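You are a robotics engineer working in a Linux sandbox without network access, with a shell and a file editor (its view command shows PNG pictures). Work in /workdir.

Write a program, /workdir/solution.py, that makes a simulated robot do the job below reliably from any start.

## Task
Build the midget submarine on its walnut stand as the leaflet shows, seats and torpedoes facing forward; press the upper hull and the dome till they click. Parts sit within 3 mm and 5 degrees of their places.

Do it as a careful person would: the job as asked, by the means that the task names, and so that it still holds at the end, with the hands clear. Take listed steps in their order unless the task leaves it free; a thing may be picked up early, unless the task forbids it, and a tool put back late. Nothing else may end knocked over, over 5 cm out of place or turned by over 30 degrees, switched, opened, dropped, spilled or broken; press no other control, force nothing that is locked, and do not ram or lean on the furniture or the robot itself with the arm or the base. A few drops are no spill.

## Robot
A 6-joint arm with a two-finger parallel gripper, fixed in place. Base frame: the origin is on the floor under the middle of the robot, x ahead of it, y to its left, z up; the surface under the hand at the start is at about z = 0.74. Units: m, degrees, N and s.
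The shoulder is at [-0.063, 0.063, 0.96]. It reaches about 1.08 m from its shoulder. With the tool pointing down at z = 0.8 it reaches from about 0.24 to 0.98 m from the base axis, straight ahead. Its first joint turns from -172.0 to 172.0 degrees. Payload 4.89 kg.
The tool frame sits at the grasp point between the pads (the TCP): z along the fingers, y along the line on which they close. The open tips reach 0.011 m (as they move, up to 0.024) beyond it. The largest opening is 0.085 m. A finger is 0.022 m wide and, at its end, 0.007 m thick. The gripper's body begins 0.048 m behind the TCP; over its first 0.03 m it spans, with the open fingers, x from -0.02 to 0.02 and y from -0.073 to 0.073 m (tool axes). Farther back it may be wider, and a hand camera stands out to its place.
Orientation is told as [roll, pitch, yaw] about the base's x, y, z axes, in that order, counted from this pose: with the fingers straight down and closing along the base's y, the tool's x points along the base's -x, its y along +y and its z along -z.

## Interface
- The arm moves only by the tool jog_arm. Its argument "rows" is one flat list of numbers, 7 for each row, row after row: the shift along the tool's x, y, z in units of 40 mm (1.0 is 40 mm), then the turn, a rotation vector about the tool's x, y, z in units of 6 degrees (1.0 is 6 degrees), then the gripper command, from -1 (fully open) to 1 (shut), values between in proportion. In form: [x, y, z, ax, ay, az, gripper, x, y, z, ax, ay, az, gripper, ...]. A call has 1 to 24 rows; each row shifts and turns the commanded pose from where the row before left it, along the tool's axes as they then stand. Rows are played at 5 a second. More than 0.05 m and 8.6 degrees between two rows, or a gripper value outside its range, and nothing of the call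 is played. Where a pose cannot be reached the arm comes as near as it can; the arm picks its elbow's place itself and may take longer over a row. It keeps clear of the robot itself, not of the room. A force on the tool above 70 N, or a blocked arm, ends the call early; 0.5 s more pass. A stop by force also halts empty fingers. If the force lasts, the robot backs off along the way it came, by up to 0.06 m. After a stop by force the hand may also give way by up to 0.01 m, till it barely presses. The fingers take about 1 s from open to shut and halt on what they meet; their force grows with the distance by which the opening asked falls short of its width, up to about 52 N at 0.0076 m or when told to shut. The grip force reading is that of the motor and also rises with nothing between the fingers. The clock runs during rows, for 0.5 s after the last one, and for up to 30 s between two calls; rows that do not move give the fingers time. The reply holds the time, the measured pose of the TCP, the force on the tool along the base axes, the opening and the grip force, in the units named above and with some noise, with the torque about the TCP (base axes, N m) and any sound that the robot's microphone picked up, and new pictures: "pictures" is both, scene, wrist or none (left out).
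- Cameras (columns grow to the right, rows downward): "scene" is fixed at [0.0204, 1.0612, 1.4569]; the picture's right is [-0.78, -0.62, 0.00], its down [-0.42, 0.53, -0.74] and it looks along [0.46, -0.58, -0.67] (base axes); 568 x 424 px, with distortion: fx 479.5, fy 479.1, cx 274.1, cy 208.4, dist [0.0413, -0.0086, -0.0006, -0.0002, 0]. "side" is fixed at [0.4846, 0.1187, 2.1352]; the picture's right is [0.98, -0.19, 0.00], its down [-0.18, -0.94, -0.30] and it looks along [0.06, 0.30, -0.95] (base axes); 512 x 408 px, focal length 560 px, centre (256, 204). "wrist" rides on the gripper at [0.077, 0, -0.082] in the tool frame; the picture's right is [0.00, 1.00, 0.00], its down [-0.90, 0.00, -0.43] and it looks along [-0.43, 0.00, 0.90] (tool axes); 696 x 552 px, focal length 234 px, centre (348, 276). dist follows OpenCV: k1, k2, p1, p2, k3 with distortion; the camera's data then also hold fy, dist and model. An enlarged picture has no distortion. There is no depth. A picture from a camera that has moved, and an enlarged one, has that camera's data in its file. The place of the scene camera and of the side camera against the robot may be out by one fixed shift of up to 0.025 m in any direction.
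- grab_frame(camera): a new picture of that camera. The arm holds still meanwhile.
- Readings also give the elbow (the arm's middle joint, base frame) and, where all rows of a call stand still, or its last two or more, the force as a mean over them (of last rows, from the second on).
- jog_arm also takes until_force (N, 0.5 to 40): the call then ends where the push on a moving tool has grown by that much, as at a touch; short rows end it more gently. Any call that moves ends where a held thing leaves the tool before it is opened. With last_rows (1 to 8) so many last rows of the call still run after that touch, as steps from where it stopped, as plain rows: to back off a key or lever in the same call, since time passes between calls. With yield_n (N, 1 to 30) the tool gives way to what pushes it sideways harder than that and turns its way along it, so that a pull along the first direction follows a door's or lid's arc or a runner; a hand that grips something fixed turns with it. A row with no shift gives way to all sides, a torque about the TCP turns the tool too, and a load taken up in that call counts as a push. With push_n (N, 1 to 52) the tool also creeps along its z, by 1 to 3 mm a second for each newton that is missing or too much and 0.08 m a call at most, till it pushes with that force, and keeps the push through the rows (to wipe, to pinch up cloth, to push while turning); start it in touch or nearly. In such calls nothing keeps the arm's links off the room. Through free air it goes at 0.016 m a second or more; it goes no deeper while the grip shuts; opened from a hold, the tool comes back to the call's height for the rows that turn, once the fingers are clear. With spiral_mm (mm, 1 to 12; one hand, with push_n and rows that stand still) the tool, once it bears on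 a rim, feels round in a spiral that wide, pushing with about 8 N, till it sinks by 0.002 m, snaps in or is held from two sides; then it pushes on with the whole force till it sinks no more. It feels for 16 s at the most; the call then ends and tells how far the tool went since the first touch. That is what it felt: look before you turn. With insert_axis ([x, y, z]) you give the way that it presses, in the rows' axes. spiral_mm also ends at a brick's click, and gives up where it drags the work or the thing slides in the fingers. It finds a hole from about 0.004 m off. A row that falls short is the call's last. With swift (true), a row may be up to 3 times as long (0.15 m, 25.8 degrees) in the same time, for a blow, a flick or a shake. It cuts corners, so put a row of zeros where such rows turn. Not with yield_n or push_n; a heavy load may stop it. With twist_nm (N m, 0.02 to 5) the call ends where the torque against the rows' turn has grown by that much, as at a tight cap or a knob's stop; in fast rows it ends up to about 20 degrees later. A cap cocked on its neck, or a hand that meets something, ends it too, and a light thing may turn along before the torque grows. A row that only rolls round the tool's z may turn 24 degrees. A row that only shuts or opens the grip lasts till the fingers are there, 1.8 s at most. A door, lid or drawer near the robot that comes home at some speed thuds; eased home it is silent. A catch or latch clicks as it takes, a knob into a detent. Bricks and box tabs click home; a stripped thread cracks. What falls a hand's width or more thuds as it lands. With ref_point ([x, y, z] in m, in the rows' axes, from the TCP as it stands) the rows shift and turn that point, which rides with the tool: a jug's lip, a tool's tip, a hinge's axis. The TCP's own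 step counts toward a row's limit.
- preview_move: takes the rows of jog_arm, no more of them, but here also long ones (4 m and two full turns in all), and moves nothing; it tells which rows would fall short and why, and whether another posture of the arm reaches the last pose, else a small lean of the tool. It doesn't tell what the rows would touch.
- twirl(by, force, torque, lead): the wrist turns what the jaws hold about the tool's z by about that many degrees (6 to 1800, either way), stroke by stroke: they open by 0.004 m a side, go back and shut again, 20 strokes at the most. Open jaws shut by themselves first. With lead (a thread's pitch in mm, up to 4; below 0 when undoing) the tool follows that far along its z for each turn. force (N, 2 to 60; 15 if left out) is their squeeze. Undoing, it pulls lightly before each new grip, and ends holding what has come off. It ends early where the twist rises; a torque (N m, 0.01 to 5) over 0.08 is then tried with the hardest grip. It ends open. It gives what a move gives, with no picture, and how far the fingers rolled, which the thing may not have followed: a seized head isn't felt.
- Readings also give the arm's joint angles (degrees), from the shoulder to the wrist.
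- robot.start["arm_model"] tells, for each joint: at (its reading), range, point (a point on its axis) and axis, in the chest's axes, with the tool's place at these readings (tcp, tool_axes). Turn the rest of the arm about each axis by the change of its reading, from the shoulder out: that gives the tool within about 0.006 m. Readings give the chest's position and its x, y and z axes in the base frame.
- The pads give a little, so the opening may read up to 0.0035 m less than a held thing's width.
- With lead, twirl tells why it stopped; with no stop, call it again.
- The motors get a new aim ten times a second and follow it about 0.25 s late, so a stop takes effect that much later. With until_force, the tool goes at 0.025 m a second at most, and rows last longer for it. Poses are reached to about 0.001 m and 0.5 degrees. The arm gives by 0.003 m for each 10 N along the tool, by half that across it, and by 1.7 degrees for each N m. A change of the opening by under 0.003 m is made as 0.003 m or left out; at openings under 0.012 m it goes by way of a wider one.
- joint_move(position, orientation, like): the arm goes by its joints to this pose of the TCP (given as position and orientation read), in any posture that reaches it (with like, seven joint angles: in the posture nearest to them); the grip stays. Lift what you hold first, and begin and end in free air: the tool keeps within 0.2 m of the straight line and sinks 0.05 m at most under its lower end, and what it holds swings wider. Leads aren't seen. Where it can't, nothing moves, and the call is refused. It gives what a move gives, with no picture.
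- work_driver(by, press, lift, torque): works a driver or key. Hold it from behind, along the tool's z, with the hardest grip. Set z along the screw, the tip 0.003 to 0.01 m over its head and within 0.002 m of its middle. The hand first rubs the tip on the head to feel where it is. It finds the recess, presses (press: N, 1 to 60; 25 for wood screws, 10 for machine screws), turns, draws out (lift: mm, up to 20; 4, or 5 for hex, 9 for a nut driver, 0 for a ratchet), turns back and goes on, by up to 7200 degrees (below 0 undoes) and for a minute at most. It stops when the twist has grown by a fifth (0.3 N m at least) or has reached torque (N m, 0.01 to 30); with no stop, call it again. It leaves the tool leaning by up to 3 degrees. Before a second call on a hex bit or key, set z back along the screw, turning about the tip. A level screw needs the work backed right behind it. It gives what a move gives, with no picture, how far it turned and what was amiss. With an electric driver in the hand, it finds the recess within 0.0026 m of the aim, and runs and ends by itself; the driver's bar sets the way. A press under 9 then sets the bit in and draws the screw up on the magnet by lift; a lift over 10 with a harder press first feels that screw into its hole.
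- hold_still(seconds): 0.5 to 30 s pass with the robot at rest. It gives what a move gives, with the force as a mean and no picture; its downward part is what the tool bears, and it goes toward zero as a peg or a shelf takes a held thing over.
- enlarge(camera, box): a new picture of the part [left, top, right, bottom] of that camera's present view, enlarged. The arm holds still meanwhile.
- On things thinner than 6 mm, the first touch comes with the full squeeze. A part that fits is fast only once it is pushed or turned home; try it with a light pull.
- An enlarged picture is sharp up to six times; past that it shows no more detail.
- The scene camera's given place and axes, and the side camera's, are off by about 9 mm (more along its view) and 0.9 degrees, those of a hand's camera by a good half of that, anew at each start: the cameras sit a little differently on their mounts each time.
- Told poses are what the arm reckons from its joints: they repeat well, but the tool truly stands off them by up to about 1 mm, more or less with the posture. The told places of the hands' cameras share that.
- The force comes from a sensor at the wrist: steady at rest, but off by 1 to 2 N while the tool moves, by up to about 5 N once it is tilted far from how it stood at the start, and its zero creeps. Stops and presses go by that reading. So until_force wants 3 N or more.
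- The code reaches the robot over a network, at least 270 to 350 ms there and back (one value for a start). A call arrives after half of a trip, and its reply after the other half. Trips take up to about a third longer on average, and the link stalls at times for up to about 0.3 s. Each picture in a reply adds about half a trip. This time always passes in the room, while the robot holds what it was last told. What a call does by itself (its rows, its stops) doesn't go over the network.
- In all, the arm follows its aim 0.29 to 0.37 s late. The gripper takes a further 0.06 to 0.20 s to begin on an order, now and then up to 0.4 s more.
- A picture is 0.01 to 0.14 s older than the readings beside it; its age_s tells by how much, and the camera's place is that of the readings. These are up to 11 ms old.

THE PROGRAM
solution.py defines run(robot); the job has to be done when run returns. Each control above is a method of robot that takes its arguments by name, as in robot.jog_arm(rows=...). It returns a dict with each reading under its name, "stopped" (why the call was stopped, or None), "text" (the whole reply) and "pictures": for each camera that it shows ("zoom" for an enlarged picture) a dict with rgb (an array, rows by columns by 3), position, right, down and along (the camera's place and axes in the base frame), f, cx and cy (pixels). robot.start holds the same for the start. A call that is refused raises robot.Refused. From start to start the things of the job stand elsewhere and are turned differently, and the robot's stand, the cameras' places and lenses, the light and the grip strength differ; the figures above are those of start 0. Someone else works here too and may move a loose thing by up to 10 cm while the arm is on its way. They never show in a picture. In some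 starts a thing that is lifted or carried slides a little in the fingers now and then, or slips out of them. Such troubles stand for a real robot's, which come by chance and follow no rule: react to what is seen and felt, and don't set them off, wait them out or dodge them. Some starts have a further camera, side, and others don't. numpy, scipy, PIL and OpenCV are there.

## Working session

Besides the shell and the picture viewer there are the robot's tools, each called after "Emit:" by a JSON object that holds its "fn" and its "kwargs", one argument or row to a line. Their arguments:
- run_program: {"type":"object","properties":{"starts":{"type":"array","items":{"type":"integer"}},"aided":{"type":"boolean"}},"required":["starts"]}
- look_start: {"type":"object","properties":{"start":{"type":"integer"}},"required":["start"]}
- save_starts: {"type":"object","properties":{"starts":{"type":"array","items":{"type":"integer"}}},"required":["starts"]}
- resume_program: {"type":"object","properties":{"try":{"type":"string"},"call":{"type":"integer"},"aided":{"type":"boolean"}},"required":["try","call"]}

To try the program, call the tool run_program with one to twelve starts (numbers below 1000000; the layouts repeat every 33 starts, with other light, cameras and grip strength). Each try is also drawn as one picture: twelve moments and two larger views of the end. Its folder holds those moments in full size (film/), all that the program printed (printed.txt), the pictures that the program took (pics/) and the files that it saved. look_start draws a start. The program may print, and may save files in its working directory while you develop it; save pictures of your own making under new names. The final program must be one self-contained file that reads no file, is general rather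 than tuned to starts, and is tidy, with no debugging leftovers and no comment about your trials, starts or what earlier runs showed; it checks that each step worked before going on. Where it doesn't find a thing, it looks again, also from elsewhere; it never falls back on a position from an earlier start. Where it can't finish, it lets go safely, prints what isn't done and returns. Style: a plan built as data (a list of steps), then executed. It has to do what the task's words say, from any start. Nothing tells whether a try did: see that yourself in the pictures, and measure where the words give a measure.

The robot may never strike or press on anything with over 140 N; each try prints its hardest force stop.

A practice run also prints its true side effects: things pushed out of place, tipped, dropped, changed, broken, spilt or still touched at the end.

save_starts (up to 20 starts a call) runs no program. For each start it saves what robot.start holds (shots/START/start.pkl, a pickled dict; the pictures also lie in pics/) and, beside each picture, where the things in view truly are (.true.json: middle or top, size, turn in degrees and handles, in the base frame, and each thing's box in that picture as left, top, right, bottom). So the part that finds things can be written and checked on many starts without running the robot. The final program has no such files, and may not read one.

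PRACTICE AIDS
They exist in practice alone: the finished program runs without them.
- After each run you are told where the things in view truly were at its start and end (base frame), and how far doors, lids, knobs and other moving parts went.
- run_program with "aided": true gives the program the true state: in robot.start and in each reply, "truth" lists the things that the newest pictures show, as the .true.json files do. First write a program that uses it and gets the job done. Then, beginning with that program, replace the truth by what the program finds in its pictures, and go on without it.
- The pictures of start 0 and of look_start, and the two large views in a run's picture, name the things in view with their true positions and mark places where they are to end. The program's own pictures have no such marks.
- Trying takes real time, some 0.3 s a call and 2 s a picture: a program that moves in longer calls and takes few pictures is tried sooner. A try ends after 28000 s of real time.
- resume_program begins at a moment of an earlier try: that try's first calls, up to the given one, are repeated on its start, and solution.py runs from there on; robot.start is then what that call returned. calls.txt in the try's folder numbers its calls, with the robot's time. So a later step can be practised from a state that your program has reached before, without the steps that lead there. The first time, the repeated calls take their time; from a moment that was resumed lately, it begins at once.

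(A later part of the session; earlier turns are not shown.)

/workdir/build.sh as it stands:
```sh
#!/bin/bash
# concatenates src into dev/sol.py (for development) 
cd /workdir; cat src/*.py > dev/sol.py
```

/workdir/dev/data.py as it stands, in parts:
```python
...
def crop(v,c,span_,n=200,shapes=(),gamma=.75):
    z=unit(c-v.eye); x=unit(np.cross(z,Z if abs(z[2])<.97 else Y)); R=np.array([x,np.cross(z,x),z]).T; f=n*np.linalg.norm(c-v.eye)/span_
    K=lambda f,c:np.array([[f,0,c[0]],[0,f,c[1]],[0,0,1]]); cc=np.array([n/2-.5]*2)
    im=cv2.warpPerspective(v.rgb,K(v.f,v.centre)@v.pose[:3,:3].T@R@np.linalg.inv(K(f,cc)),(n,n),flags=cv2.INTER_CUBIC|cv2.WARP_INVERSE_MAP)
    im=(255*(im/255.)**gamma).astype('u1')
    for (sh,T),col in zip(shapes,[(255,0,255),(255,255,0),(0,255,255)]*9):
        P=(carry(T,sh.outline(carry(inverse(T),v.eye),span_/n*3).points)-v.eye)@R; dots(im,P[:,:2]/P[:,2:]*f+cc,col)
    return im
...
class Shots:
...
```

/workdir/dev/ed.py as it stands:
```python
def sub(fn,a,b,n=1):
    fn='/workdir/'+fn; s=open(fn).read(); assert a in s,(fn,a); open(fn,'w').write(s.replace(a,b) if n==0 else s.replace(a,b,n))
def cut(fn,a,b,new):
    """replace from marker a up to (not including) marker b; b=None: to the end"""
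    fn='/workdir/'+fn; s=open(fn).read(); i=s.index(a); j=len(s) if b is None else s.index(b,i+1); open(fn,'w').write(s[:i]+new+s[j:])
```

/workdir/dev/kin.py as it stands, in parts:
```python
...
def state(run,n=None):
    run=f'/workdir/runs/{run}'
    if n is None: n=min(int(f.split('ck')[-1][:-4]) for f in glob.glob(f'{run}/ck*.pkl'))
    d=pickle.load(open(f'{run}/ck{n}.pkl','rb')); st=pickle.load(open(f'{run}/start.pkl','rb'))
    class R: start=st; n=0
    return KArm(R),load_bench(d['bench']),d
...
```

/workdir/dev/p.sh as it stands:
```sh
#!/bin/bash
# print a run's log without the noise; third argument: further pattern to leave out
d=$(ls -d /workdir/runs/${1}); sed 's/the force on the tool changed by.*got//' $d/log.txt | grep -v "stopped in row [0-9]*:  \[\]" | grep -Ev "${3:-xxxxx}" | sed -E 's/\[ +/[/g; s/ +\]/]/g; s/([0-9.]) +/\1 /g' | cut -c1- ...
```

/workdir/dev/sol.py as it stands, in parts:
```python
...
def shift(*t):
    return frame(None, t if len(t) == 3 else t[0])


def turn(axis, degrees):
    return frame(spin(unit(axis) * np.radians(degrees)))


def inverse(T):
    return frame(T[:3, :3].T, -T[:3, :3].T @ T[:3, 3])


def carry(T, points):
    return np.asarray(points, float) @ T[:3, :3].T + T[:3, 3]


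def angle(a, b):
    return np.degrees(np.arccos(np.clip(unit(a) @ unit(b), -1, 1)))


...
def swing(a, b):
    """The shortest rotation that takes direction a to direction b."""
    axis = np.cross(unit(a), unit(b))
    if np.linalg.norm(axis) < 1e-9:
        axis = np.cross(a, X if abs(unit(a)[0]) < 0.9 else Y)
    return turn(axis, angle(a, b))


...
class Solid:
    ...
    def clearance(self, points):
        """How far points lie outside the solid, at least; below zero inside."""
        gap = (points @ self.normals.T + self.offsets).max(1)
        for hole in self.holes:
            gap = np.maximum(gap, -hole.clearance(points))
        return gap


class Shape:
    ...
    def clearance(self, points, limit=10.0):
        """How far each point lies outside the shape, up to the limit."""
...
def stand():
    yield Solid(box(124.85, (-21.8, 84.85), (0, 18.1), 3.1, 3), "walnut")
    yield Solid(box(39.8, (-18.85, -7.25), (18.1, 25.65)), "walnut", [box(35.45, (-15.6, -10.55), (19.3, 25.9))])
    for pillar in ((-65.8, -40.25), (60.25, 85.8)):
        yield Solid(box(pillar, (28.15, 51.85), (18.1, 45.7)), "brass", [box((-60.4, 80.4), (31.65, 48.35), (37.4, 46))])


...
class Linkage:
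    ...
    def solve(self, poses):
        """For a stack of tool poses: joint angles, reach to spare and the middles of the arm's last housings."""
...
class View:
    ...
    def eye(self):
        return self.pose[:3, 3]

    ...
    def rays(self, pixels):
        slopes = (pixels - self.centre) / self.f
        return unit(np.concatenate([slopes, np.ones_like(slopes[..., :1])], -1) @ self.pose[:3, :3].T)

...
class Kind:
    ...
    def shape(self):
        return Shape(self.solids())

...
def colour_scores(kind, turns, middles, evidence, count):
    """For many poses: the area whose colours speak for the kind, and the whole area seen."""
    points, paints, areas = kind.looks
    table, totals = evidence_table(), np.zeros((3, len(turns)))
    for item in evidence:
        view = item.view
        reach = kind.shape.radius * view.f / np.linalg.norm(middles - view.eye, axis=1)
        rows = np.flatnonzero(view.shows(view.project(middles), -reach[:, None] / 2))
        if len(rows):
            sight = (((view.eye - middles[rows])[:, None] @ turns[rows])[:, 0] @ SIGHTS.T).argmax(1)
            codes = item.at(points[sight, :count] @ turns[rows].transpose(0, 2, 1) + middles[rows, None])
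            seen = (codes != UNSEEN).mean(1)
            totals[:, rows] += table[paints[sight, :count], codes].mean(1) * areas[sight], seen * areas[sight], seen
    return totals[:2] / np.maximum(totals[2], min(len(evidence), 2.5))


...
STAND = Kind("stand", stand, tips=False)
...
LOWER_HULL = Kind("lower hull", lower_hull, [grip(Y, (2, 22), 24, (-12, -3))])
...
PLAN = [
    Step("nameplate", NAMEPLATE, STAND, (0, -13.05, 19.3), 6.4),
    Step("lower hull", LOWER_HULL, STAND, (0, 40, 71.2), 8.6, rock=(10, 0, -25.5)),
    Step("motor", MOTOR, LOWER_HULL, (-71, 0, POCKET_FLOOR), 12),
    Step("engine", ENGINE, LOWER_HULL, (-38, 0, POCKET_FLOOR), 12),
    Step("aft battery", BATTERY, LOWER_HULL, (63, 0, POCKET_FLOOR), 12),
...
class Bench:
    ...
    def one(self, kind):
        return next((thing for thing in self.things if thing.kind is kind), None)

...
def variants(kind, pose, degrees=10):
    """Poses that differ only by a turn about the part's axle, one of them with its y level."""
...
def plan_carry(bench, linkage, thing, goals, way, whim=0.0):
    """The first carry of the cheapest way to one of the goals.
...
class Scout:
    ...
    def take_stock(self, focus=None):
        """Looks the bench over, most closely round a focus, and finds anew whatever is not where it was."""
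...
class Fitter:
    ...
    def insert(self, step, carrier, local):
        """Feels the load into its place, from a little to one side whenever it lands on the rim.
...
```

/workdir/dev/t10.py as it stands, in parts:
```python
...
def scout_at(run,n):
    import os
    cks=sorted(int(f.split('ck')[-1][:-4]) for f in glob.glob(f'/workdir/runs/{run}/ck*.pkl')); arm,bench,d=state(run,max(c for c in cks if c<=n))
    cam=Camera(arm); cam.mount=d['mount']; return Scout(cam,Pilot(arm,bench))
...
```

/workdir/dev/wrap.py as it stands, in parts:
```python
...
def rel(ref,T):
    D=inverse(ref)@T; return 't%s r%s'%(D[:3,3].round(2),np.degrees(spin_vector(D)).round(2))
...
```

```bash
cd /workdir; cat dev/t10.py dev/data.py dev/kin.py dev/t15.py; cat dev/look.py; free -m; df -h /workdir | tail -1
```

```text
from data import *
import wrap
from kin import state
def scout_at(run,n):
    import os
    cks=sorted(int(f.split('ck')[-1][:-4]) for f in glob.glob(f'/workdir/runs/{run}/ck*.pkl')); arm,bench,d=state(run,max(c for c in cks if c<=n))
    cam=Camera(arm); cam.mount=d['mount']; return Scout(cam,Pilot(arm,bench))
if __name__=='__main__':
  for run,ns in (('027_start13',(615,617)),('027_start27',(87,89)),('027_start1',(942,944)),('027_start4',(717,719))):
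    S=Shots(run); sc=scout_at(run,ns[0]+50); views=[S[n] for n in ns]; st=sc.bench.one(STAND); t=time.time()
    sc.align(st,views); p=sc.bench.one(NAMEPLATE); p.pose=st.pose@shift(PLAN[0].place); sc.confirm(p,p.pose,views); print(time.time()-t)
  for run,n,car in (('027_start1',673,LOWER_HULL),('027_start5',623,UPPER_HULL),('027_start23',506,UPPER_HULL),('027_start27',653,UPPER_HULL)):
    S=Shots(run); sc=scout_at(run,n); v=S[n]; sc.camera.frame_up=lambda *a:v; c=sc.bench.one(car)
    try: sc.sight(c,c.points)
    except Trouble as e: print(e)
import sys,pickle,time,glob; sys.path.insert(0,'/workdir/dev')
from sol import *
from tools import sheet
np.set_printoptions(suppress=True,precision=2,linewidth=170)
def unpack(d,mount=CAMERA_MOUNT,cast=None):
    p=dict(rgb=cv2.imdecode(d['png'],1),f=d['f'],cx=d['centre'][0]+.5,cy=d['centre'][1]+.5,right=X,down=Y,along=Z,position=X)
    v=View(p,d.get('cast',cast)); v.pose,v.tool,v.opening=d['tool']@mount,d['tool'],d['opening']; v.screens=[(gripper(round(v.opening)),v.tool)]; return v
def load(run):
    L=pickle.load(open(f'/workdir/runs/{run}/log.pkl','rb'))
    cast=unpack(L['wide'][2]).cast
    for k in ('wide','close','views'):
        if k in L: L[k]=[unpack(d,L.get('mount',CAMERA_MOUNT),cast) for d in L[k]]
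    return L
def dots(im,q,c=(255,0,255)):
    q=np.round(q).astype(int); ok=(q[:,0]>=0)&(q[:,1]>=0)&(q[:,0]<im.shape[1])&(q[:,1]<im.shape[0]); im[q[ok,1],q[ok,0]]=c; return im
def loadcal(run):
    import os
    L=load(run); fn=f'/workdir/runs/{run}/cal.pkl'
    if not os.path.exists(fn): pickle.dump(calibrate(L['wide'],L['close'],L['rough']),open(fn,'wb'))
    L['mount'],L['mat']=pickle.load(open(fn,'rb'))
    for v in L['wide']+L['close']+L['views']: v.pose=v.tool@L['mount']
    return L
def crop(v,c,span_,n=200,shapes=(),gamma=.75):
    z=unit(c-v.eye); x=unit(np.cross(z,Z if abs(z[2])<.97 else Y)); R=np.array([x,np.cross(z,x),z]).T; f=n*np.linalg.norm(c-v.eye)/span_
    K=lambda f,c:np.array([[f,0,c[0]],[0,f,c[1]],[0,0,1]]); cc=np.array([n/2-.5]*2)
    im=cv2.warpPerspective(v.rgb,K(v.f,v.centre)@v.pose[:3,:3].T@R@np.linalg.inv(K(f,cc)),(n,n),flags=cv2.INTER_CUBIC|cv2.WARP_INVERSE_MAP)
    im=(255*(im/255.)**gamma).astype('u1')
    for (sh,T),col in zip(shapes,[(255,0,255),(255,255,0),(0,255,255)]*9):
        P=(carry(T,sh.outline(carry(inverse(T),v.eye),span_/n*3).points)-v.eye)@R; dots(im,P[:,:2]/P[:,2:]*f+cc,col)
    return im
def seeing(views,c,n=4,margin=20):
    vs=[v for v in views if v.shows(v.project(c),margin)]
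    return sorted(vs,key=lambda v:np.linalg.norm(v.eye-c)/v.f)[:n]
import json
NAMES={'lower hull':lower_hull,'blue electric motor':motor,'green diesel engine':engine,'cream bulkhead':bulkhead,'crew seat':seat,'red battery bank':battery,'conning tower':tower,'silver periscope':periscope,'black air mast':mast,'bow casing':casing,'tail fin':fin,'ring propeller':propeller,'red-nosed torpedo':torpedo}
def truth(k):
    T={}
    for fn in glob.glob(f'/workdir/shots/{k%33}/pics/*.true.json'):
        for t in json.load(open(fn))['things']: T[(t['name'],tuple(t['centre']))]=t
    return list(T.values())
def plot(x,y,n=300,equal=False):
    x,y=np.asarray(x,float),np.asarray(y,float)
    im=np.full((n,n,3),255,'u1'); fx=lambda a:int(10+(a-x.min())/(np.ptp(x)+1e-9)*(n-20)); fy=lambda b:int(n-20-(b-y.min())/(np.ptp(y)+1e-9)*(n-40))
    cv2.line(im,(fx(0),0),(fx(0),n),(200,200,200)); cv2.line(im,(0,fy(0)),(n,fy(0)),(200,200,200))
    for a,b in zip(x,y): cv2.circle(im,(fx(a),fy(b)),2,(0,0,200),-1)
    cv2.putText(im,'x %.2f..%.2f y %.2f..%.2f'%(x.min(),x.max(),y.min(),y.max()),(5,n-4),0,.4,(200,0,0)); cv2.rectangle(im,(0,0),(n-1,n-1),(0,0,0)); return im
KINDS={k.name:k for k in INVENTORY}
def unpickle_all(fn):
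    out=[]
    with open(fn,'rb') as f:
        while True:
            try: out.append(pickle.load(f))
            except EOFError: return out
class Shots:
    def __init__(s,run):
        s.dir=f'/workdir/runs/{run}'; s.meta={d['n']:d for d in unpickle_all(s.dir+'/shots.pkl')}
        s.files={int(f.split('/')[-1].split('_')[0]):f for f in glob.glob(s.dir+'/pics/*_zoom.png')}
        s.files=dict(zip(sorted(s.meta),[s.files[k] for k in sorted(s.files)][-len(s.meta):])); s.off=0
    def __getitem__(s,n):
        d=s.meta[n]; p=dict(rgb=cv2.imread(s.files[n-s.off])[...,::-1].copy(),f=d['f'],cx=d['centre'][0]+.5,cy=d['centre'][1]+.5,right=X,down=Y,along=Z,position=X)
        v=View(p,d['cast']); v.pose,v.tool,v.opening,v.n=d['tool']@d['mount'],d['tool'],d['opening'],n
        v.screens=[(gripper(round(v.opening)),v.tool)]+([(KINDS[d['load'][0]].shape,d['load'][1])] if d.get('load') else []); return v
    @property
    def fits(s): return unpickle_all(s.dir+'/fits.pkl')
def over(v,shapes,gamma=.7,spacing=None):
    im=(255*(v.rgb/255.)**gamma).astype('u1')
    for (sh,T),col in zip(shapes,[(255,0,255),(255,255,0),(0,255,255)]*9):
        P=carry(T,sh.outline(carry(inverse(T),v.eye),spacing or 4*np.linalg.norm(carry(T,sh.middle)-v.eye)/v.f).points); q=v.project(P)
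        for d in ((0,0),(1,0),(0,1),(1,1)): dots(im,q+d,col)
    return im
def rel(ref,T):
    D=inverse(ref)@T; return 't%s r%s'%(D[:3,3].round(2),np.degrees(spin_vector(D)).round(2))
"""kinematic dry run of the whole plan from a checkpoint, no vision, no physics"""
from wrap import *
import glob
def state(run,n=None):
    run=f'/workdir/runs/{run}'
    if n is None: n=min(int(f.split('ck')[-1][:-4]) for f in glob.glob(f'{run}/ck*.pkl'))
    d=pickle.load(open(f'{run}/ck{n}.pkl','rb')); st=pickle.load(open(f'{run}/start.pkl','rb'))
    class R: start=st; n=0
    return KArm(R),load_bench(d['bench']),d
class KArm(Arm):
    rows=0; worst=99
    def play(s,poses,rest=0,**o):
        s.rows+=len(poses)+rest+4
        if len(poses):
            if not s.linkage.reaches(np.array(poses),0).all(): print('     !! unreachable rows',traceback.extract_stack(limit=3)[0].name)
            if getattr(s,'bench',None) and traceback.extract_stack(limit=3)[0].name in('travel','click','right','let_go'): s.audit([s.pose]+list(poses))
            s.pose=s.aim=poses[-1]
        s.opening=max(s.asked,getattr(s,'width',0))
    def audit(s,poses):
        P=[between(A,B,k) for A,B in zip(poses,poses[1:]) for k in (.25,.5,.75,1)]; worst=(99,)
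        for i,T in enumerate(P):
            op=round(max(s.asked,getattr(s,'width',0)) if s.load or i>16 else s.opening+(s.asked-s.opening)*i/16)
            for t in s.bench.things:
                if np.linalg.norm(t.middle-T[:3,3])<t.kind.shape.radius+150: worst=min(worst,(gripper(op).clearance(carry(inverse(T)@t.pose,t.kind.fine_skin),4).min(),t.kind.name,i,len(P),op))
        if worst[0]<.7: print('     !! close',worst,[f.name for f in traceback.extract_stack(limit=6)[:-2]])
    def settle(s,goal,*a): s.play([goal])
    def press(s,*a): return s.pose
    def feel(s,goal,force,step):
        f=sys._getframe(1).f_code.co_name
        if f=='set_down': s.play(s.line(s.aim,shift(0,0,6)@goal,step)); return True
        s.play(s.line(s.aim,goal,step)); return f=='click'
class KCam(Camera):
    def frame_up(s,*a): pass
class KScout(Scout):
    def examine(s,t): s.close_ups(t.points,2,t)
    def sight(s,*a): pass
    def sight_load(s,*a): return False
    def measure(s,t,v): return Fit(t.pose,1,99)
    def confirm(s,t,p,v): return Fit(t.pose,1,99)
    def align(s,*a): pass
    def take_stock(s,*a): pass
class KFit(Fitter):
    def take(s,thing,plan):
        s.log.append('%s%s(%.1f %d>%d w%d/%d)'%(thing.kind.name,'' if plan.final else '*',plan.cost,angle((plan.source@plan.hold)[:3,2],-Z),angle((plan.goal@plan.hold)[:3,2],-Z),plan.width,plan.opening)) if plan.cost>s.show or not plan.final else 0
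        s.arm.width=plan.width; Fitter.take(s,thing,plan)
    def seat(s,step,tool,*a): s.arm.pose=s.arm.aim=tool; return 0.
    def let_go(s,o): s.arm.width=0; Fitter.let_go(s,o)
    def click(s,*a): Fitter.click(s,*a); s.arm.clicks+=1; return True
def dry(run,n=None,show=1.5,edit=None):
    arm,bench,d=state(run,n); cam=KCam(arm); cam.mount=d['mount']; b=Builder(KScout(cam,Pilot(arm,bench))); b.fitter=KFit(b.scout); b.fitter.log=[]; b.fitter.show=show
    b.done={k:bench.things[i] for k,i in (d['extra'] or {}).items()}; b.surveyed=True; sol.TRIES_PER_STEP=5; t=time.process_time()
    if edit: edit(bench)
    if os.environ.get('AUDIT'): arm.bench=bench
    b.build(); print(run,'left',len(b.left()),'rows %ds cpu %ds'%(arm.rows/5,time.process_time()-t),' '.join(b.fitter.log)); return b
if __name__=='__main__':
    for r in sys.argv[1:]: dry(r)
from t10 import *
for run in sys.argv[1:]:
    S=Shots(run); sc=scout_at(run,102); ns=[n for n in sorted(S.meta) if 24<n<55]
    ev=[Evidence(S[n]) for n in ns]; out=[]
    for t in sc.bench.things:
        f=judge(t.kind,t.pose,ev,sc.bench.blockers(t)); out.append('%s %.2f/%.2f'%(t.kind.name.split()[-1][:5],f.support,f.match))
    print(run[4:],' '.join(out))
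"""python look.py run n1 n2 ... -> /tmp/a.png : a sheet of shots"""
from data import *
def look(run,ns,w=348,cols=4,out='/tmp/a.png',gamma=.7):
    S=Shots(run); ims=[]
    for n in ns:
        im=(255*(S[n].rgb/255.)**gamma).astype('u1'); im=cv2.resize(im,(w,w*im.shape[0]//im.shape[1]),interpolation=cv2.INTER_AREA); im=cv2.resize(im,(w,w*552//696)); cv2.putText(im,str(n),(4,16),0,.6,(255,255,0),2); ims.append(im)
    ims+=[0*ims[0]]*(-len(ims)%cols); cv2.imwrite(out,np.vstack([np.hstack(ims[i:i+cols]) for i in range(0,len(ims),cols)])[...,::-1])
if __name__=='__main__':
    S=Shots(sys.argv[1]); ns=[]
    for a in sys.argv[2:]:
        if '-' in a: lo,hi=map(int,a.split('-')); ns+=[n for n in sorted(S.meta) if lo<=n<=hi]
        else: ns.append(int(a))
    print(ns); look(sys.argv[1],ns,*((348,4) if len(ns)<=16 and len(ns)>6 else (464,3) if len(ns)<=6 else (232,6)))
               total        used        free      shared  buff/cache   available
Mem:            3984         271        3774          13         125        3713
Swap:              0           0           0
/dev/vda        252G  6.9G   75G   9% /
```

```bash
cd /workdir; dev/p.sh 029_start3317 170 "^    (sight|measure|align|square|load|held)|^  (in|press|seated|rocked|RESULT)|ODD|^   #" | tail -40; dev/p.sh 029_start3329 170 "^    (sight|measure|align|square|load|held)|^  (in|press|seated|rocked|RESULT)|ODD|^   #|^TAKE" | head -50
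```

```text
TAKE engine final 1 cost -0.0 w 25.2 open 35/31 tilt 0>0 tip [-0. -0. 12.7] axis [0. -1. 0.] #191 t=483
== checkpoint 211 before aft battery t=536 cpu=120 mem=1217
TAKE battery final 1 cost -0.0 w 25.2 open 35/31 tilt 0>0 tip [-0. -0. 12.7] axis [0. 1. 0.] #216 t=550
aft battery: the battery is not where it was
    seek battery 1.05 [-212. -23. 14.] tilt 0
  stock taken t=631 cpu=137
== checkpoint 262 before aft battery t=631 cpu=137 mem=1217
TAKE battery final 1 cost -0.0 w 25.2 open 35/31 tilt 0>0 tip [-0. -0. 12.7] axis [0. 1. 0.] #266 t=641
== checkpoint 286 before fore battery t=688 cpu=144 mem=1217
TAKE battery final 1 cost -0.0 w 25.2 open 35/31 tilt 0>0 tip [-0. -0. 12.7] axis [0. -1. 0.] #294 t=707
== checkpoint 317 before aft seat t=766 cpu=156 mem=1217
TAKE seat final 1 cost 3.2 w 21.1 open 31/27 tilt 15>15 tip [8.7 0. 16.7] axis [0. -1. -0.] #321 t=776
aft seat: it slipped out of the fingers
    seek seat 0.30 [-329. -265. -1.] tilt 167
  stock taken t=888 cpu=178
== checkpoint 373 before aft seat t=888 cpu=178 mem=1217
TAKE seat final 1 cost 1.0 w 21.1 open 31/27 tilt 1>0 tip [-0.5 0. 16.2] axis [0. 1. 0.] #377 t=898
aft seat: the arm fell short of its aim
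    seek seat 0.32 [343. -258. -6.] tilt 152
  stock taken t=1012 cpu=199
== checkpoint 432 before aft seat t=1012 cpu=199 mem=1217
TAKE seat final 1 cost 0.8 w 21.1 open 31/27 tilt 0>0 tip [-0.5 0. 16.2] axis [0. 1. 0.] #436 t=1021
aft seat: the arm fell short of its aim
    seek seat 0.34 [-330. -253. -16.] tilt 178
    seek tail fin 0.38 [148. 73. 16.] tilt 0
  stock taken t=1144 cpu=225
== checkpoint 501 before aft seat t=1165 cpu=235 mem=1217
TAKE seat final 1 cost 0.8 w 21.1 open 31/27 tilt 0>0 tip [-0.5 0. 16.2] axis [0. 1. 0.] #505 t=1182
aft seat: the arm fell short of its aim
    seek seat 0.21 [2. -257. 4.] tilt 112
  stock taken t=1296 cpu=255
== checkpoint 560 before aft seat t=1296 cpu=255 mem=1217
TAKE seat final 1 cost 1.7 w 21.1 open 31/27 tilt 0>0 tip [-0.5 0. 16.2] axis [0. -1. 0.] #564 t=1305
aft seat: the arm fell short of its aim
    seek seat 0.30 [355. -269. -5.] tilt 113
  stock taken t=1424 cpu=276
== checkpoint 619 before aft seat t=1424 cpu=276 mem=1217
TAKE seat final 1 cost 2.1 w 21.1 open 31/27 tilt 0>0 tip [-0.5 0. 16.2] axis [0. -1. 0.] #623 t=1434
aft seat: the arm fell short of its aim
Not done: aft seat, fore seat, aft bulkhead, fore bulkhead, upper hull, tail fin, bow casing, conning tower, air mast, periscope, dome, propeller, port torpedo, starboard
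  stock taken t=122 cpu=48
== checkpoint 61 before nameplate t=122 cpu=48 mem=375
== checkpoint 86 before lower hull t=181 cpu=54 mem=1217
lower hull: it slipped out of the fingers
    seek lower hull 0.76 [-84. 6. 45.] tilt 11
    seek seat 0.54 [336. -271. -4.] tilt 170
  stock taken t=304 cpu=84
== checkpoint 140 before lower hull t=304 cpu=84 mem=1217
== checkpoint 179 before motor t=399 cpu=97 mem=1217
== checkpoint 199 before engine t=456 cpu=105 mem=1217
== checkpoint 222 before aft battery t=518 cpu=115 mem=1217
aft battery: the battery is not where it was
    seek battery 0.97 [-299. 89. 13.] tilt 0
    seek seat 0.46 [-332. -283. 7.] tilt 79
  stock taken t=622 cpu=137
== checkpoint 273 before aft battery t=622 cpu=137 mem=1217
    SLID t[-0.07 -0.33 -3.16] r[0.01 0.26 -0.01] #284 t[0.79 -0.29 -0.03] r[-0. -0.22 -0.] 0.41/165 | t[-0.07 -0.33 -3.16] r[0.01 0.26 -0.01] 0.86/158 | t[-0.14 -0.34 -3.
== checkpoint 294 before fore battery t=678 cpu=144 mem=1217
== checkpoint 319 before aft seat t=749 cpu=157 mem=1217
== checkpoint 339 before fore seat t=800 cpu=164 mem=1217
fore seat: the seat is not where it was
    seek seat 0.31 [355. -257. 8.] tilt 166
  stock taken t=898 cpu=180
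== checkpoint 390 before fore seat t=898 cpu=180 mem=1217
fore seat: the seat is not where it was
    seek seat 0.39 [-379. -256. 24.] tilt 166
    seek bulkhead 0.38 [-255. 150. 16.] tilt 2
  stock taken t=1006 cpu=201
== checkpoint 441 before fore seat t=1006 cpu=201 mem=1217
fore seat: the seat is not where it was
    seek seat 0.89 [-183. -12. 15.] tilt 0
  stock taken t=1102 cpu=216
== checkpoint 501 before fore seat t=1124 cpu=228 mem=1217
== checkpoint 525 before aft bulkhead t=1192 cpu=236 mem=1217
== checkpoint 550 before fore bulkhead t=1251 cpu=241 mem=1217
== checkpoint 584 before upper hull t=1333 cpu=257 mem=1217
== checkpoint 618 before tail fin t=1420 cpu=263 mem=1217
tail fin: it does not sit in its place
  stock taken t=1548 cpu=277
== checkpoint 686 before tail fin t=1548 cpu=277 mem=1217
tail fin: the upper hull is not where it was
  stock taken t=1678 cpu=294
== checkpoint 753 before tail fin t=1678 cpu=294 mem=1217
== checkpoint 777 before bow casing t=1736 cpu=298 mem=1217
== checkpoint 803 before conning tower t=1797 cpu=302 mem=1217
    SLID t[0.23 -0.32 -3.] r[0.06 -0.92 -0.07] #814 t[0.55 -0.33 -0.01] r[-0. 0.07 -0.] 0.29/122 | t[0.23 -0.32 -3.] r[0.06 -0.92 -0.07] 0.86/124 | t[0.25 -0.31 -3.] r[0.
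== checkpoint 831 before air mast t=1860 cpu=306 mem=1217
== checkpoint 856 before periscope t=1920 cpu=311 mem=1217
== checkpoint 882 before dome t=1978 cpu=315 mem=1217
== checkpoint 918 before propeller t=2063 cpu=321 mem=1217
```

```bash
cd /workdir; python - <<'E'
import sys; sys.path.insert(0,'dev')
from ed import *
sub('src/55_search.py',"np.maximum(totals[2], min(len(evidence), 2.5))","np.maximum(totals[2], np.clip(len(evidence), 1, 2.5))")
E
./build.sh; cd dev; cat > t18.py <<'E'
"""offline take_stock: python t18.py run ck_before ck_after [kind taken out] ; uses the last 23 shots before ck_after"""
from t10 import *
import sol
def stock(run,ck,lo,hi,out=None,seed=0):
    S=Shots(run); sc=scout_at(run,ck); ns=[n for n in sorted(S.meta) if lo<=n<=hi]; sol.RANDOM=np.random.default_rng(seed)
    vs=[S[n] for n in ns]; k=next(i for i,v in enumerate(vs) if abs(v.f/sc.camera.lens.f-2)<.01 and i>=3); close,sweep=vs[k-3:k],[v for v in vs[k:k+20] if abs(v.f/sc.camera.lens.f-2)<.01]
    A=sum(np.eye(3)-np.outer(r,r) for r in [v.rays(v.size/2) for v in close]); b=sum((np.eye(3)-np.outer(r,r))@v.eye for v in close for r in [v.rays(v.size/2)])
    focus=np.linalg.solve(A,b); focus[2]=sc.bench.mat[2,3]+20
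    print(run,[v.n for v in close],len(sweep),'focus',carry(inverse(sc.bench.mat),focus).round())
    if out: sc.bench.things.remove(min([t for t in sc.bench.things if t.kind.name==out[0] and not t.carrier],key=lambda t:np.linalg.norm(t.middle-out[1](sc))))
    sc.close_ups=lambda *a:close; sc.sweep=lambda:sweep; sc.survey=lambda s:None; sc.examine=lambda t:print('  examine',t.kind.name); sc.n_stock=2
    f0=sc.finds
    def finds(kind,*a):
        for f in f0(kind,*a): print('      find %s w %.2f s %.2f m %.2f'%(kind.name,*f[1:]),carry(inverse(sc.bench.mat)@f.pose,kind.shape.middle).round(),int(angle(f.pose[:3,2],Z))); yield f
    sc.finds=finds; t=time.process_time(); sc.take_stock(focus); print('cpu',time.process_time()-t); return sc,close,sweep
if __name__=='__main__':
    sc,close,sweep=stock('029_start3317',317,325,372,('seat',lambda sc:sc.bench.one(LOWER_HULL).middle))
    s=sc.bench.things[-1]; print(rel(sc.bench.one(LOWER_HULL).pose,s.pose))
    cv2.imwrite('/tmp/a.png',np.hstack([crop(v,s.middle,90,330,[(s.kind.shape,s.pose)]) for v in close])[...,::-1])
    stock('029_start3329',339,342,389)
    stock('029_start3329',390,393,440)
    stock('029_start3329',86,90,139,('lower hull',lambda sc:0))
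E
OMP_NUM_THREADS=1 python t18.py
```

```text
029_start3317 [330, 333, 335] 20 focus [14. 39. 20.]
      find seat w 0.41 s 0.34 m 0.85 [-323. -271.    7.] 102
      find seat w -0.49 s 0.14 m -0.50 [ 4. 42. 70.] 5
      find seat w -0.56 s 0.21 m -0.81 [29. 42. 72.] 9
      find seat w 0.49 s 0.63 m 0.33 [ 3. 49. 76.] 93
      find seat w 0.48 s 0.62 m 0.33 [ 3. 48. 75.] 93
      find seat w 0.48 s 0.62 m 0.34 [ 3. 49. 75.] 93
      find seat w 0.48 s 0.62 m 0.33 [ 3. 48. 75.] 93
      find seat w 0.42 s 0.33 m 0.88 [-329. -273.   11.] 93
      find seat w 0.31 s 0.64 m -0.06 [-289.  128.   15.] 0
      find seat w -0.14 s 0.10 m 0.22 [  -8. -248.    6.] 101
      find seat w -0.15 s 0.33 m -0.28 [11. 44. 24.] 77
      find seat w -0.14 s 0.09 m 0.23 [  -8. -248.    6.] 103
      find seat w -0.05 s 0.25 m 0.09 [125.  64.   9.] 153
      find seat w 0.00 s 0.00 m 0.00 [266. -51.  15.] 84
      find seat w -0.26 s 0.36 m -0.53 [245. 282.  13.] 72
    seek seat 0.49 [ 3. 49. 76.] tilt 93
  stock taken t=0 cpu=35
cpu 33.84686098
t[ 2.76 -8.2   5.12] r[-87.48  37.71  33.18]
029_start3329 [349, 351, 353] 20 focus [-328. -270.   20.]
      find seat w 0.34 s 0.25 m 0.92 [ 359. -244.   32.] 120
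      find seat w -0.63 s 0.05 m -0.54 [-333. -282.    4.] 78
      find seat w -0.40 s 0.36 m -0.83 [28. 41. 72.] 20
      find seat w -0.32 s 0.08 m 0.03 [-312. -250.    5.] 134
      find seat w -0.15 s 0.07 m 0.32 [-231. -266.    9.] 147
      find seat w 0.74 s 0.70 m 0.70 [-183.  -12.   14.] 0
    seek seat 0.74 [-183.  -12.   14.] tilt 0
  stock taken t=0 cpu=48
cpu 12.708823807000002
029_start3329 [401, 403, 405] 20 focus [ 366. -254.   20.]
      find seat w 0.40 s 0.30 m 0.92 [-364. -267.   -5.] 167
      find seat w -0.37 s 0.09 m -0.12 [ 354. -257.    9.] 165
      find seat w -0.47 s 0.34 m -0.92 [29. 42. 68.] 15
      find seat w -0.32 s 0.07 m -0.00 [ 329. -257.    9.] 119
      find seat w -0.32 s 0.06 m 0.04 [ 327. -271.    4.] 133
      find seat w 0.82 s 0.72 m 0.72 [-183.  -12.   15.] 0
    seek seat 0.82 [-183.  -12.   15.] tilt 0
      find bulkhead w 0.12 s 0.03 m 0.78 [-110. -281.   10.] 32
      find bulkhead w 0.38 s 0.82 m 0.20 [-255.  150.   16.] 2
      find bulkhead w -0.35 s 0.32 m -0.66 [-15.  40.  79.] 2
      find bulkhead w -0.41 s 0.25 m -0.67 [44. 41. 77.] 5
      find bulkhead w -0.05 s 0.03 m 0.52 [ 311. -281.    3.] 83
      find bulkhead w -0.02 s 0.04 m 0.59 [ 292. -279.    9.] 96
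      find bulkhead w -0.02 s 0.37 m -0.07 [-21.  82.  37.] 23
      find bulkhead w -0.25 s 0.36 m -0.52 [ -8.  50. 105.] 121
      find bulkhead w 0.07 s 0.34 m 0.16 [-316. -236.    7.] 17
      find bulkhead w 0.30 s 0.56 m 0.34 [-254.  150.   20.] 15
      find bulkhead w 0.14 s 0.38 m 0.24 [-106. -212.    6.] 4
      find bulkhead w 0.28 s 0.82 m -0.00 [-255.  150.   16.] 2
      find bulkhead w 0.19 s 0.32 m 0.43 [  57. -214.    5.] 13
      find bulkhead w -0.36 s 0.34 m -0.70 [160. 143.  21.] 89
      find bulkhead w -0.05 s 0.07 m 0.44 [ 289. -273.    6.] 59
      find bulkhead w -0.03 s 0.50 m -0.18 [381.  56.  10.] 170
    seek bulkhead 0.38 [-255.  150.   16.] tilt 2
  examine bulkhead
  stock taken t=0 cpu=77
cpu 28.897804312000005
029_start3329 [99, 101, 103] 20 focus [11. 36. 20.]
      find lower hull w 0.11 s 0.19 m 0.37 [-218.  -38.  143.] 117
      find lower hull w -0.43 s 0.14 m -0.40 [-7. 40. 58.] 2
      find lower hull w 0.38 s 0.48 m 0.50 [-43.  10.  51.] 11
      find lower hull w 0.32 s 0.46 m 0.43 [-41.  10.  51.] 11
      find lower hull w 0.76 s 0.78 m 0.66 [-84.   6.  45.] 11
    seek lower hull 0.76 [-84.   6.  45.] tilt 11
      find seat w 0.55 s 0.43 m 0.95 [ 337. -276.    7.] 122
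      find seat w -0.03 s 0.45 m -0.20 [-182.   -5.   18.] 7
      find seat w -0.50 s 0.27 m -0.84 [-77.  11.  62.] 8
      find seat w -0.49 s 0.28 m -0.84 [-50.  12.  63.] 30
      find seat w 0.18 s 0.55 m 0.14 [-27.   5.  35.] 175
      find seat w 0.14 s 0.46 m 0.19 [-27.  14.  38.] 110
      find seat w 0.69 s 0.78 m 0.54 [-183.  -12.   15.] 0
    seek seat 0.69 [-183.  -12.   15.] tilt 0
  stock taken t=0 cpu=104
cpu 25.932154472999997
```

View /tmp/a.png

```text
read_image /tmp/a.png failed: ret.returncode=1, ret.stderr=b'convert: the picture is 7590x330 pixels; each side may be at most 4096\n'
```

```bash
cd /workdir; python -c "
import cv2; a=cv2.imread('/tmp/a.png'); cv2.imwrite('/tmp/a.png',a[:,:990])"
```

```text
(no output)
```

View /tmp/a.png

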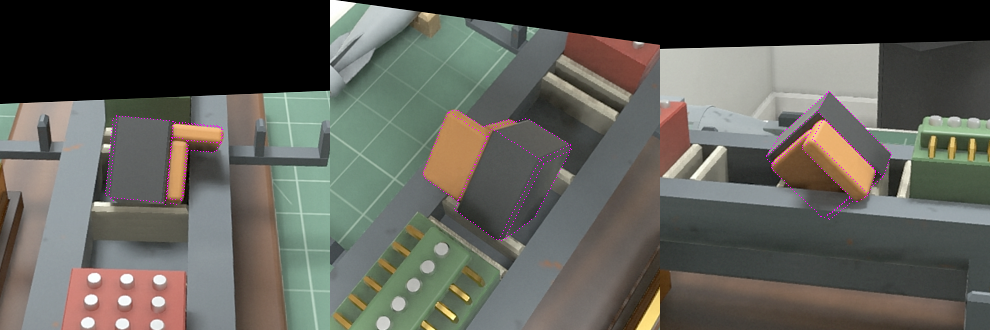

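```bash
cd /workdir/dev; cat > mc.py <<'E'
"""Monte-Carlo: can a part that fell near the stand be taken? python mc.py seed n"""
from kin import *
import sol
def cks(run): return sorted(int(f.split('ck')[-1][:-4]) for f in glob.glob(f'/workdir/runs/{run}/ck*.pkl'))
def sample_case(rng,runs=('029_start3300','029_start3302','029_start3306','029_start3322','029_start3326')):
    while True:
        run=rng.choice(runs); n=rng.choice(cks(run)); arm,bench,d=state(run,n); done=d['extra'] or {}
        step=next((s for s in PLAN if s.label not in done),None)
        if step and step.kind.small: break
    k=step.kind; part=next(t for t in bench.things if t.kind is k and not t.carrier); stand=bench.one(STAND)
    downs,m=map(np.array,zip(*k.footings))
    while True:
        down=downs[rng.choice(len(m),p=m/m.sum())]; on=rng.random()<.35
        xy=rng.uniform((-125,-22),(125,85)) if on else rng.uniform((-160,-57),(160,120))
        P=stand.pose@shift(*xy,(18.1 if on else 0)+((k.outermost-k.shape.middle)@down).max()+.05)@turn(Z,rng.uniform(0,360))@swing(down,-Z)@shift(-k.shape.middle)
        c=carry(inverse(stand.pose)@P,k.balance)
        if on and not(-122<c[0]<122 and -19<c[1]<82): continue
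        if bench.clearance(carry(P,k.fine_skin),2,part).min()>-.3: break
    part.pose=P; return run,n,arm,bench,step,part,on,c,down
def goals_of(bench,step):
    place=bench.one(step.carrier).pose@shift(step.place)
    return np.array([g for tw in step.kind.twins for g in variants(step.kind,place@tw,2.5)]),place[:3,:3]@step.way
if __name__=='__main__':
    seed,N=int(sys.argv[1]),int(sys.argv[2]); bad=[]; cnt=Counter()
    for i in (range(seed,seed+N) if len(sys.argv)<4 else map(int,sys.argv[3:])):
        run,n,arm,bench,step,part,on,c,down=sample_case(np.random.default_rng(i)); t=time.process_time()
        try: p=plan_carry(bench,arm.linkage,part,*goals_of(bench,step)); r='%.1f%s'%(p.cost,'' if p.final else '*')
        except Trouble: r=None
        cnt[on,r is None]+=1
        if r is None or len(sys.argv)>3: print(i,run[9:],n,step.label,'on stand' if on else 'mat',c.round(),down.round(1),r,'%.0fs'%(time.process_time()-t),flush=True)
    print(dict(cnt))
E
(OMP_NUM_THREADS=1 python mc.py 0 90 > /tmp/mc0.txt 2>&1 &  OMP_NUM_THREADS=1 python mc.py 100 90 > /tmp/mc1.txt 2>&1; wait); cat /tmp/mc0.txt /tmp/mc1.txt
```

```text
Still running in the background as job /tmp/bash_jobs.1000/77ca5e9591bd (pid 8962).
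```

```bash
cat /tmp/mc0.txt /tmp/mc1.txt; ps aux | grep mc.py | head
```

```text
0 3326 813 tail fin on stand [-119.   70.   24.] [ 0.  -1.   0.2] None 25s
1 3306 341 fore bulkhead on stand [112.  11.  20.] [ 1.  0. -0.] None 11s
6 3306 341 fore bulkhead mat [-40. 118.   2.] [-1. -0. -0.] None 10s
7 3322 567 propeller on stand [-50.  71.  33.] [-0.   1.   0.1] None 16s
8 3322 220 aft seat on stand [75. 69. 29.] [1. 0. 0.] None 12s
16 3326 450 aft bulkhead on stand [76. -2. 20.] [ 1.  0. -0.] None 12s
21 3302 524 dome on stand [115.  50.  28.] [-0.1  0.7  0.7] None 8s
22 3322 246 fore seat on stand [-32.  76.  29.] [ 0.  0. -1.] None 13s
29 3306 341 fore bulkhead on stand [113.  79.  35.] [ 0.  -0.7  0.7] None 10s
30 3300 189 fore battery on stand [116.  24.  32.] [-0. -0.  1.] None 9s
33 3326 477 fore bulkhead on stand [ 7. 24. 20.] [ 1.  0. -0.] None 13s
39 3322 122 motor on stand [90.  8. 30.] [-0.   1.   0.3] None 20s
41 3326 943 periscope on stand [32. 60. 24.] [ 0.4 -0.9  0. ] None 5s
42 3300 623 periscope on stand [-33.  24.  24.] [1.  0.1 0. ] None 5s
45 3322 373 tail fin mat [144.  25.   6.] [-0.   1.   0.2] None 21s
46 3306 587 propeller on stand [30. 78. 24.] [-1. -0.  0.] None 15s
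48 3300 285 fore bulkhead mat [157. 110.   2.] [ 1.  0. -0.] None 12s
51 3326 373 aft seat on stand [74.  3. 31.] [-0. -1. -0.] None 12s
55 3326 996 periscope mat [156.  12.   5.] [0.1 1.  0. ] None 5s
58 3306 224 fore battery on stand [-73.  68.  32.] [ 1. -0. -0.] None 12s
60 3300 235 fore seat on stand [120.  69.  28.] [-1.  0. -0.] None 12s
62 3306 416 tail fin mat [-149.  -41.    6.] [ 0.  -1.   0.2] None 21s
64 3300 235 fore seat on stand [121.  44.  31.] [ 0.5 -0.   0.9] None 11s
65 3306 341 fore bulkhead on stand [110.  42.  20.] [-1. -0. -0.] None 11s
68 3306 316 aft bulkhead mat [ 40. 116.   2.] [ 1.  0. -0.] None 10s
70 3322 246 fore seat on stand [118.  59.  34.] [0.3 0.7 0.6] None 11s
71 3326 285 aft seat on stand [40. 75. 29.] [ 0.  0. -1.] None 10s
72 3326 1015 periscope on stand [-98.  58.  24.] [-1.  -0.1 -0. ] None 5s
103 3306 224 fore battery on stand [90. 70. 31.] [ 0. -1.  0.] None 12s
104 3322 529 dome on stand [-93.  18.  28.] [ 0.4 -0.7  0.7] None 8s
106 3306 60 nameplate on stand [-111.   46.   20.] [ 0. -1.  0.] None 22s
107 3300 528 bow casing on stand [-101.   54.   27.] [ 0. -1.  0.] None 18s
108 3300 706 dome on stand [-38.   4.  28.] [ 0.2 -0.7  0.7] None 8s
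117 3300 732 propeller on stand [95. 74. 33.] [ 0.  -0.9  0.5] None 15s
118 3306 224 fore battery mat [-148.   63.   13.] [ 0. -1.  0.] None 11s
123 3300 556 conning tower on stand [-77.  -3.  33.] [ 0. -1. -0.] None 15s
124 3326 943 periscope on stand [52. 70. 24.] [1.  0.1 0. ] None 5s
129 3306 269 aft seat on stand [33. 81. 29.] [1. 0. 0.] None 11s
133 3302 239 aft seat on stand [ 4. 61. 31.] [-0.  1. -0.] None 13s
134 3306 341 fore bulkhead on stand [ 66. -16.  20.] [-1. -0. -0.] None 10s
135 3326 343 aft seat on stand [-21.  69.  31.] [-0.  1. -0.] None 12s
137 3306 553 dome on stand [-108.   31.   28.] [ 0.1 -0.6  0.8] None 8s
138 3322 405 bow casing on stand [-103.   46.   25.] [ 0.  0. -1.] None 16s
141 3302 501 periscope on stand [ 5. 60. 24.] [-0.4  0.9  0. ] None 6s
145 3306 416 tail fin mat [-80. 102.   6.] [ 0.  -1.   0.2] None 21s
146 3326 996 periscope mat [-47. 102.   5.] [-0.4  0.9  0. ] None 5s
147 3306 528 periscope on stand [108.  50.  24.] [0.9 0.4 0. ] None 5s
148 3300 528 bow casing on stand [31. 49. 27.] [ 0.  1. -0.] None 18s
152 3322 172 aft battery on stand [-102.   59.   31.] [ 0.  1. -0.] None 12s
158 3300 623 periscope mat [ 82. 119.   5.] [0.1 1.  0. ] None 5s
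159 3326 996 periscope mat [-64. 121.   5.] [0.1 1.  0. ] None 4s
160 3300 479 tail fin on stand [-7. 23. 24.] [ 0.  -1.   0.2] None 21s
161 3322 487 periscope on stand [25. 22. 24.] [ 0.1 -1.  -0. ] None 6s
163 3306 528 periscope on stand [-2. 73. 24.] [-0.4  0.9  0. ] None 5s
167 3322 122 motor on stand [-74.  73.  34.] [-0.   0.1  1. ] None 18s
169 3306 500 air mast on stand [-33.  79.  25.] [ 1.   0.1 -0.1] None 9s
agent     8986  0.0  0.0   4320  2680 ?        S    07:09   0:00 grep mc.py
```

```bash
cd /workdir/runs; for d in 02[4-9]_*; do [ -f $d/log.txt ] || continue; grep -E "^TAKE|slipped|left the tool|seek|stock taken|no way" $d/log.txt | awk -v d=$d '/^TAKE/{t=$0} /left the tool/{l=$0} /slipped/{n=split(t,a,"t="); print d, $0, "take t=" a[n], substr(l,1,60); l=""; s=1; next} /seek/&&s{print "        " $0} /stock/{s=0} /no way/{print "        " $0}' | sed -E 's/\[ +/[/g; s/([0-9.]) +/\1 /g' | cut -c1-150; done | head -120; grep -c ^TAKE 02[4-9]_*/log.txt | awk -F: '{s+=$2; n++} END{print n,s}'
```

```text
025_start5 lower hull: it slipped out of the fingers take t=177 #95 jog_arm t=193.5 {} 12 [394.7 542.2 867.9] [0.2, 0.4, 
            seek lower hull 0.76 [-190. -112. 21.] tilt 0
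026_start0 nameplate: it slipped out of the fingers take t=121 #69 jog_arm t=135.5 {'until_force': 8.0} 8 [616.3 391.3 8
            seek nameplate 0.82 [150. -65. 12.] tilt 0
026_start0 fore bulkhead: it slipped out of the fingers take t=953 #445 jog_arm t=977.1 {} 16 [459.8 485.1 795.9] [-0.2, 60.
        motor: there is no way to hold it
        motor: there is no way to hold it
        motor: there is no way to hold it
        motor: there is no way to hold it
        motor: there is no way to hold it
        nameplate: there is no way to hold it
        nameplate: there is no way to hold it
        nameplate: there is no way to hold it
        nameplate: there is no way to hold it
026_start7 nameplate: it slipped out of the fingers take t=233 #137 jog_arm t=248.4 {} 8 [440.9 427.2 816.7] [0.0, 0.1, 
            seek nameplate 0.20 [0. -17. 30.] tilt 27
026_start9 fore bulkhead: it slipped out of the fingers take t=903 #435 jog_arm t=929.7 {} 4 [657.6 501.5 878.5] [0.1, -14.9
            seek bulkhead None
026_start9 nameplate: it slipped out of the fingers take t=1282 #665 jog_arm t=1297.3 {'until_force': 8.0} 8 [580.7 495. 
            seek nameplate None
            seek air mast 0.61 [190. 91. 22.] tilt 0
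        nameplate: there is no way to hold it
        nameplate: there is no way to hold it
        nameplate: there is no way to hold it
        nameplate: there is no way to hold it
        nameplate: there is no way to hold it
        nameplate: there is no way to hold it
027_start23 nameplate: it slipped out of the fingers take t=126 #70 jog_arm t=144.9 {'until_force': 8.0} 8 [510.5 355. 8
            seek nameplate 0.82 [150. -65. 12.] tilt 0
        nameplate: there is no way to hold it
        nameplate: there is no way to hold it
        nameplate: there is no way to hold it
027_start4 fore seat: it slipped out of the fingers take t=612 #288 jog_arm t=632.3 {} 21 [451.8 659.4 916. ] [-0.8, -0.
            seek seat 0.83 [-257. 97. 13.] tilt 89
        nameplate: there is no way to hold it
        nameplate: there is no way to hold it
        nameplate: there is no way to hold it
029_start3300 upper hull: it slipped out of the fingers take t=776 #332 jog_arm t=791.3 {} 15 [596.6 428.3 927.8] [0.1, -0.1
            seek upper hull 0.71 [149. -106. 17.] tilt 0
029_start3303 tail fin: it slipped out of the fingers take t=1188 #520 jog_arm t=1219.6 {} 24 [516.1 510.7 899.2] [21.7, 20
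            seek tail fin 0.95 [7. -39. 5.] tilt 101
        tail fin: there is no way to hold it
        tail fin: there is no way to hold it
        tail fin: there is no way to hold it
        tail fin: there is no way to hold it
029_start3317 aft seat: it slipped out of the fingers take t=776 #328 jog_arm t=803.6 {} 24 [493.5 454.6 874.8] [0.2, -14.
            seek seat 0.30 [-329. -265. -1.] tilt 167
029_start3326 aft seat: it slipped out of the fingers take t=564 #242 jog_arm t=584.4 {} 24 [305.6 722.8 915.5] [-0.1, 0.6
            seek seat 0.70 [-195. -35. 12.] tilt 89
            seek dome 0.86 [258. -15. 10.] tilt 1
029_start3326 aft seat: it slipped out of the fingers take t=679 #299 jog_arm t=706.5 {} 21 [323.9 637.2 831.2] [-1.1, -39
            seek seat 0.69 [-193. -34. 12.] tilt 90
029_start3326 upper hull: it slipped out of the fingers take t=1586 #655 jog_arm t=1603.3 {'until_force': 8.0} 8 [523.1 331.9
            seek upper hull 0.59 [169. -122. 17.] tilt 0
029_start3326 periscope: it slipped out of the fingers take t=2235 #953 jog_arm t=2250.8 {} 16 [648.1 463.9 964.6] [-0.3, 0.
            seek periscope 0.45 [214. 49. 5.] tilt 89
029_start3329 lower hull: it slipped out of the fingers take t=194 #97 jog_arm t=219.3 {} 14 [557.4 456.8 867.3] [0.1, -0.4,
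            seek lower hull 0.76 [-84. 6. 45.] tilt 11
            seek seat 0.54 [336. -271. -4.] tilt 170
029_start3329 propeller: it slipped out of the fingers take t=2072 #928 jog_arm t=2092.9 {} 24 [636.2 271.8 979.8] [-18.8, 2
            seek propeller 1.04 [242. -58. 6.] tilt 89
39 437
```

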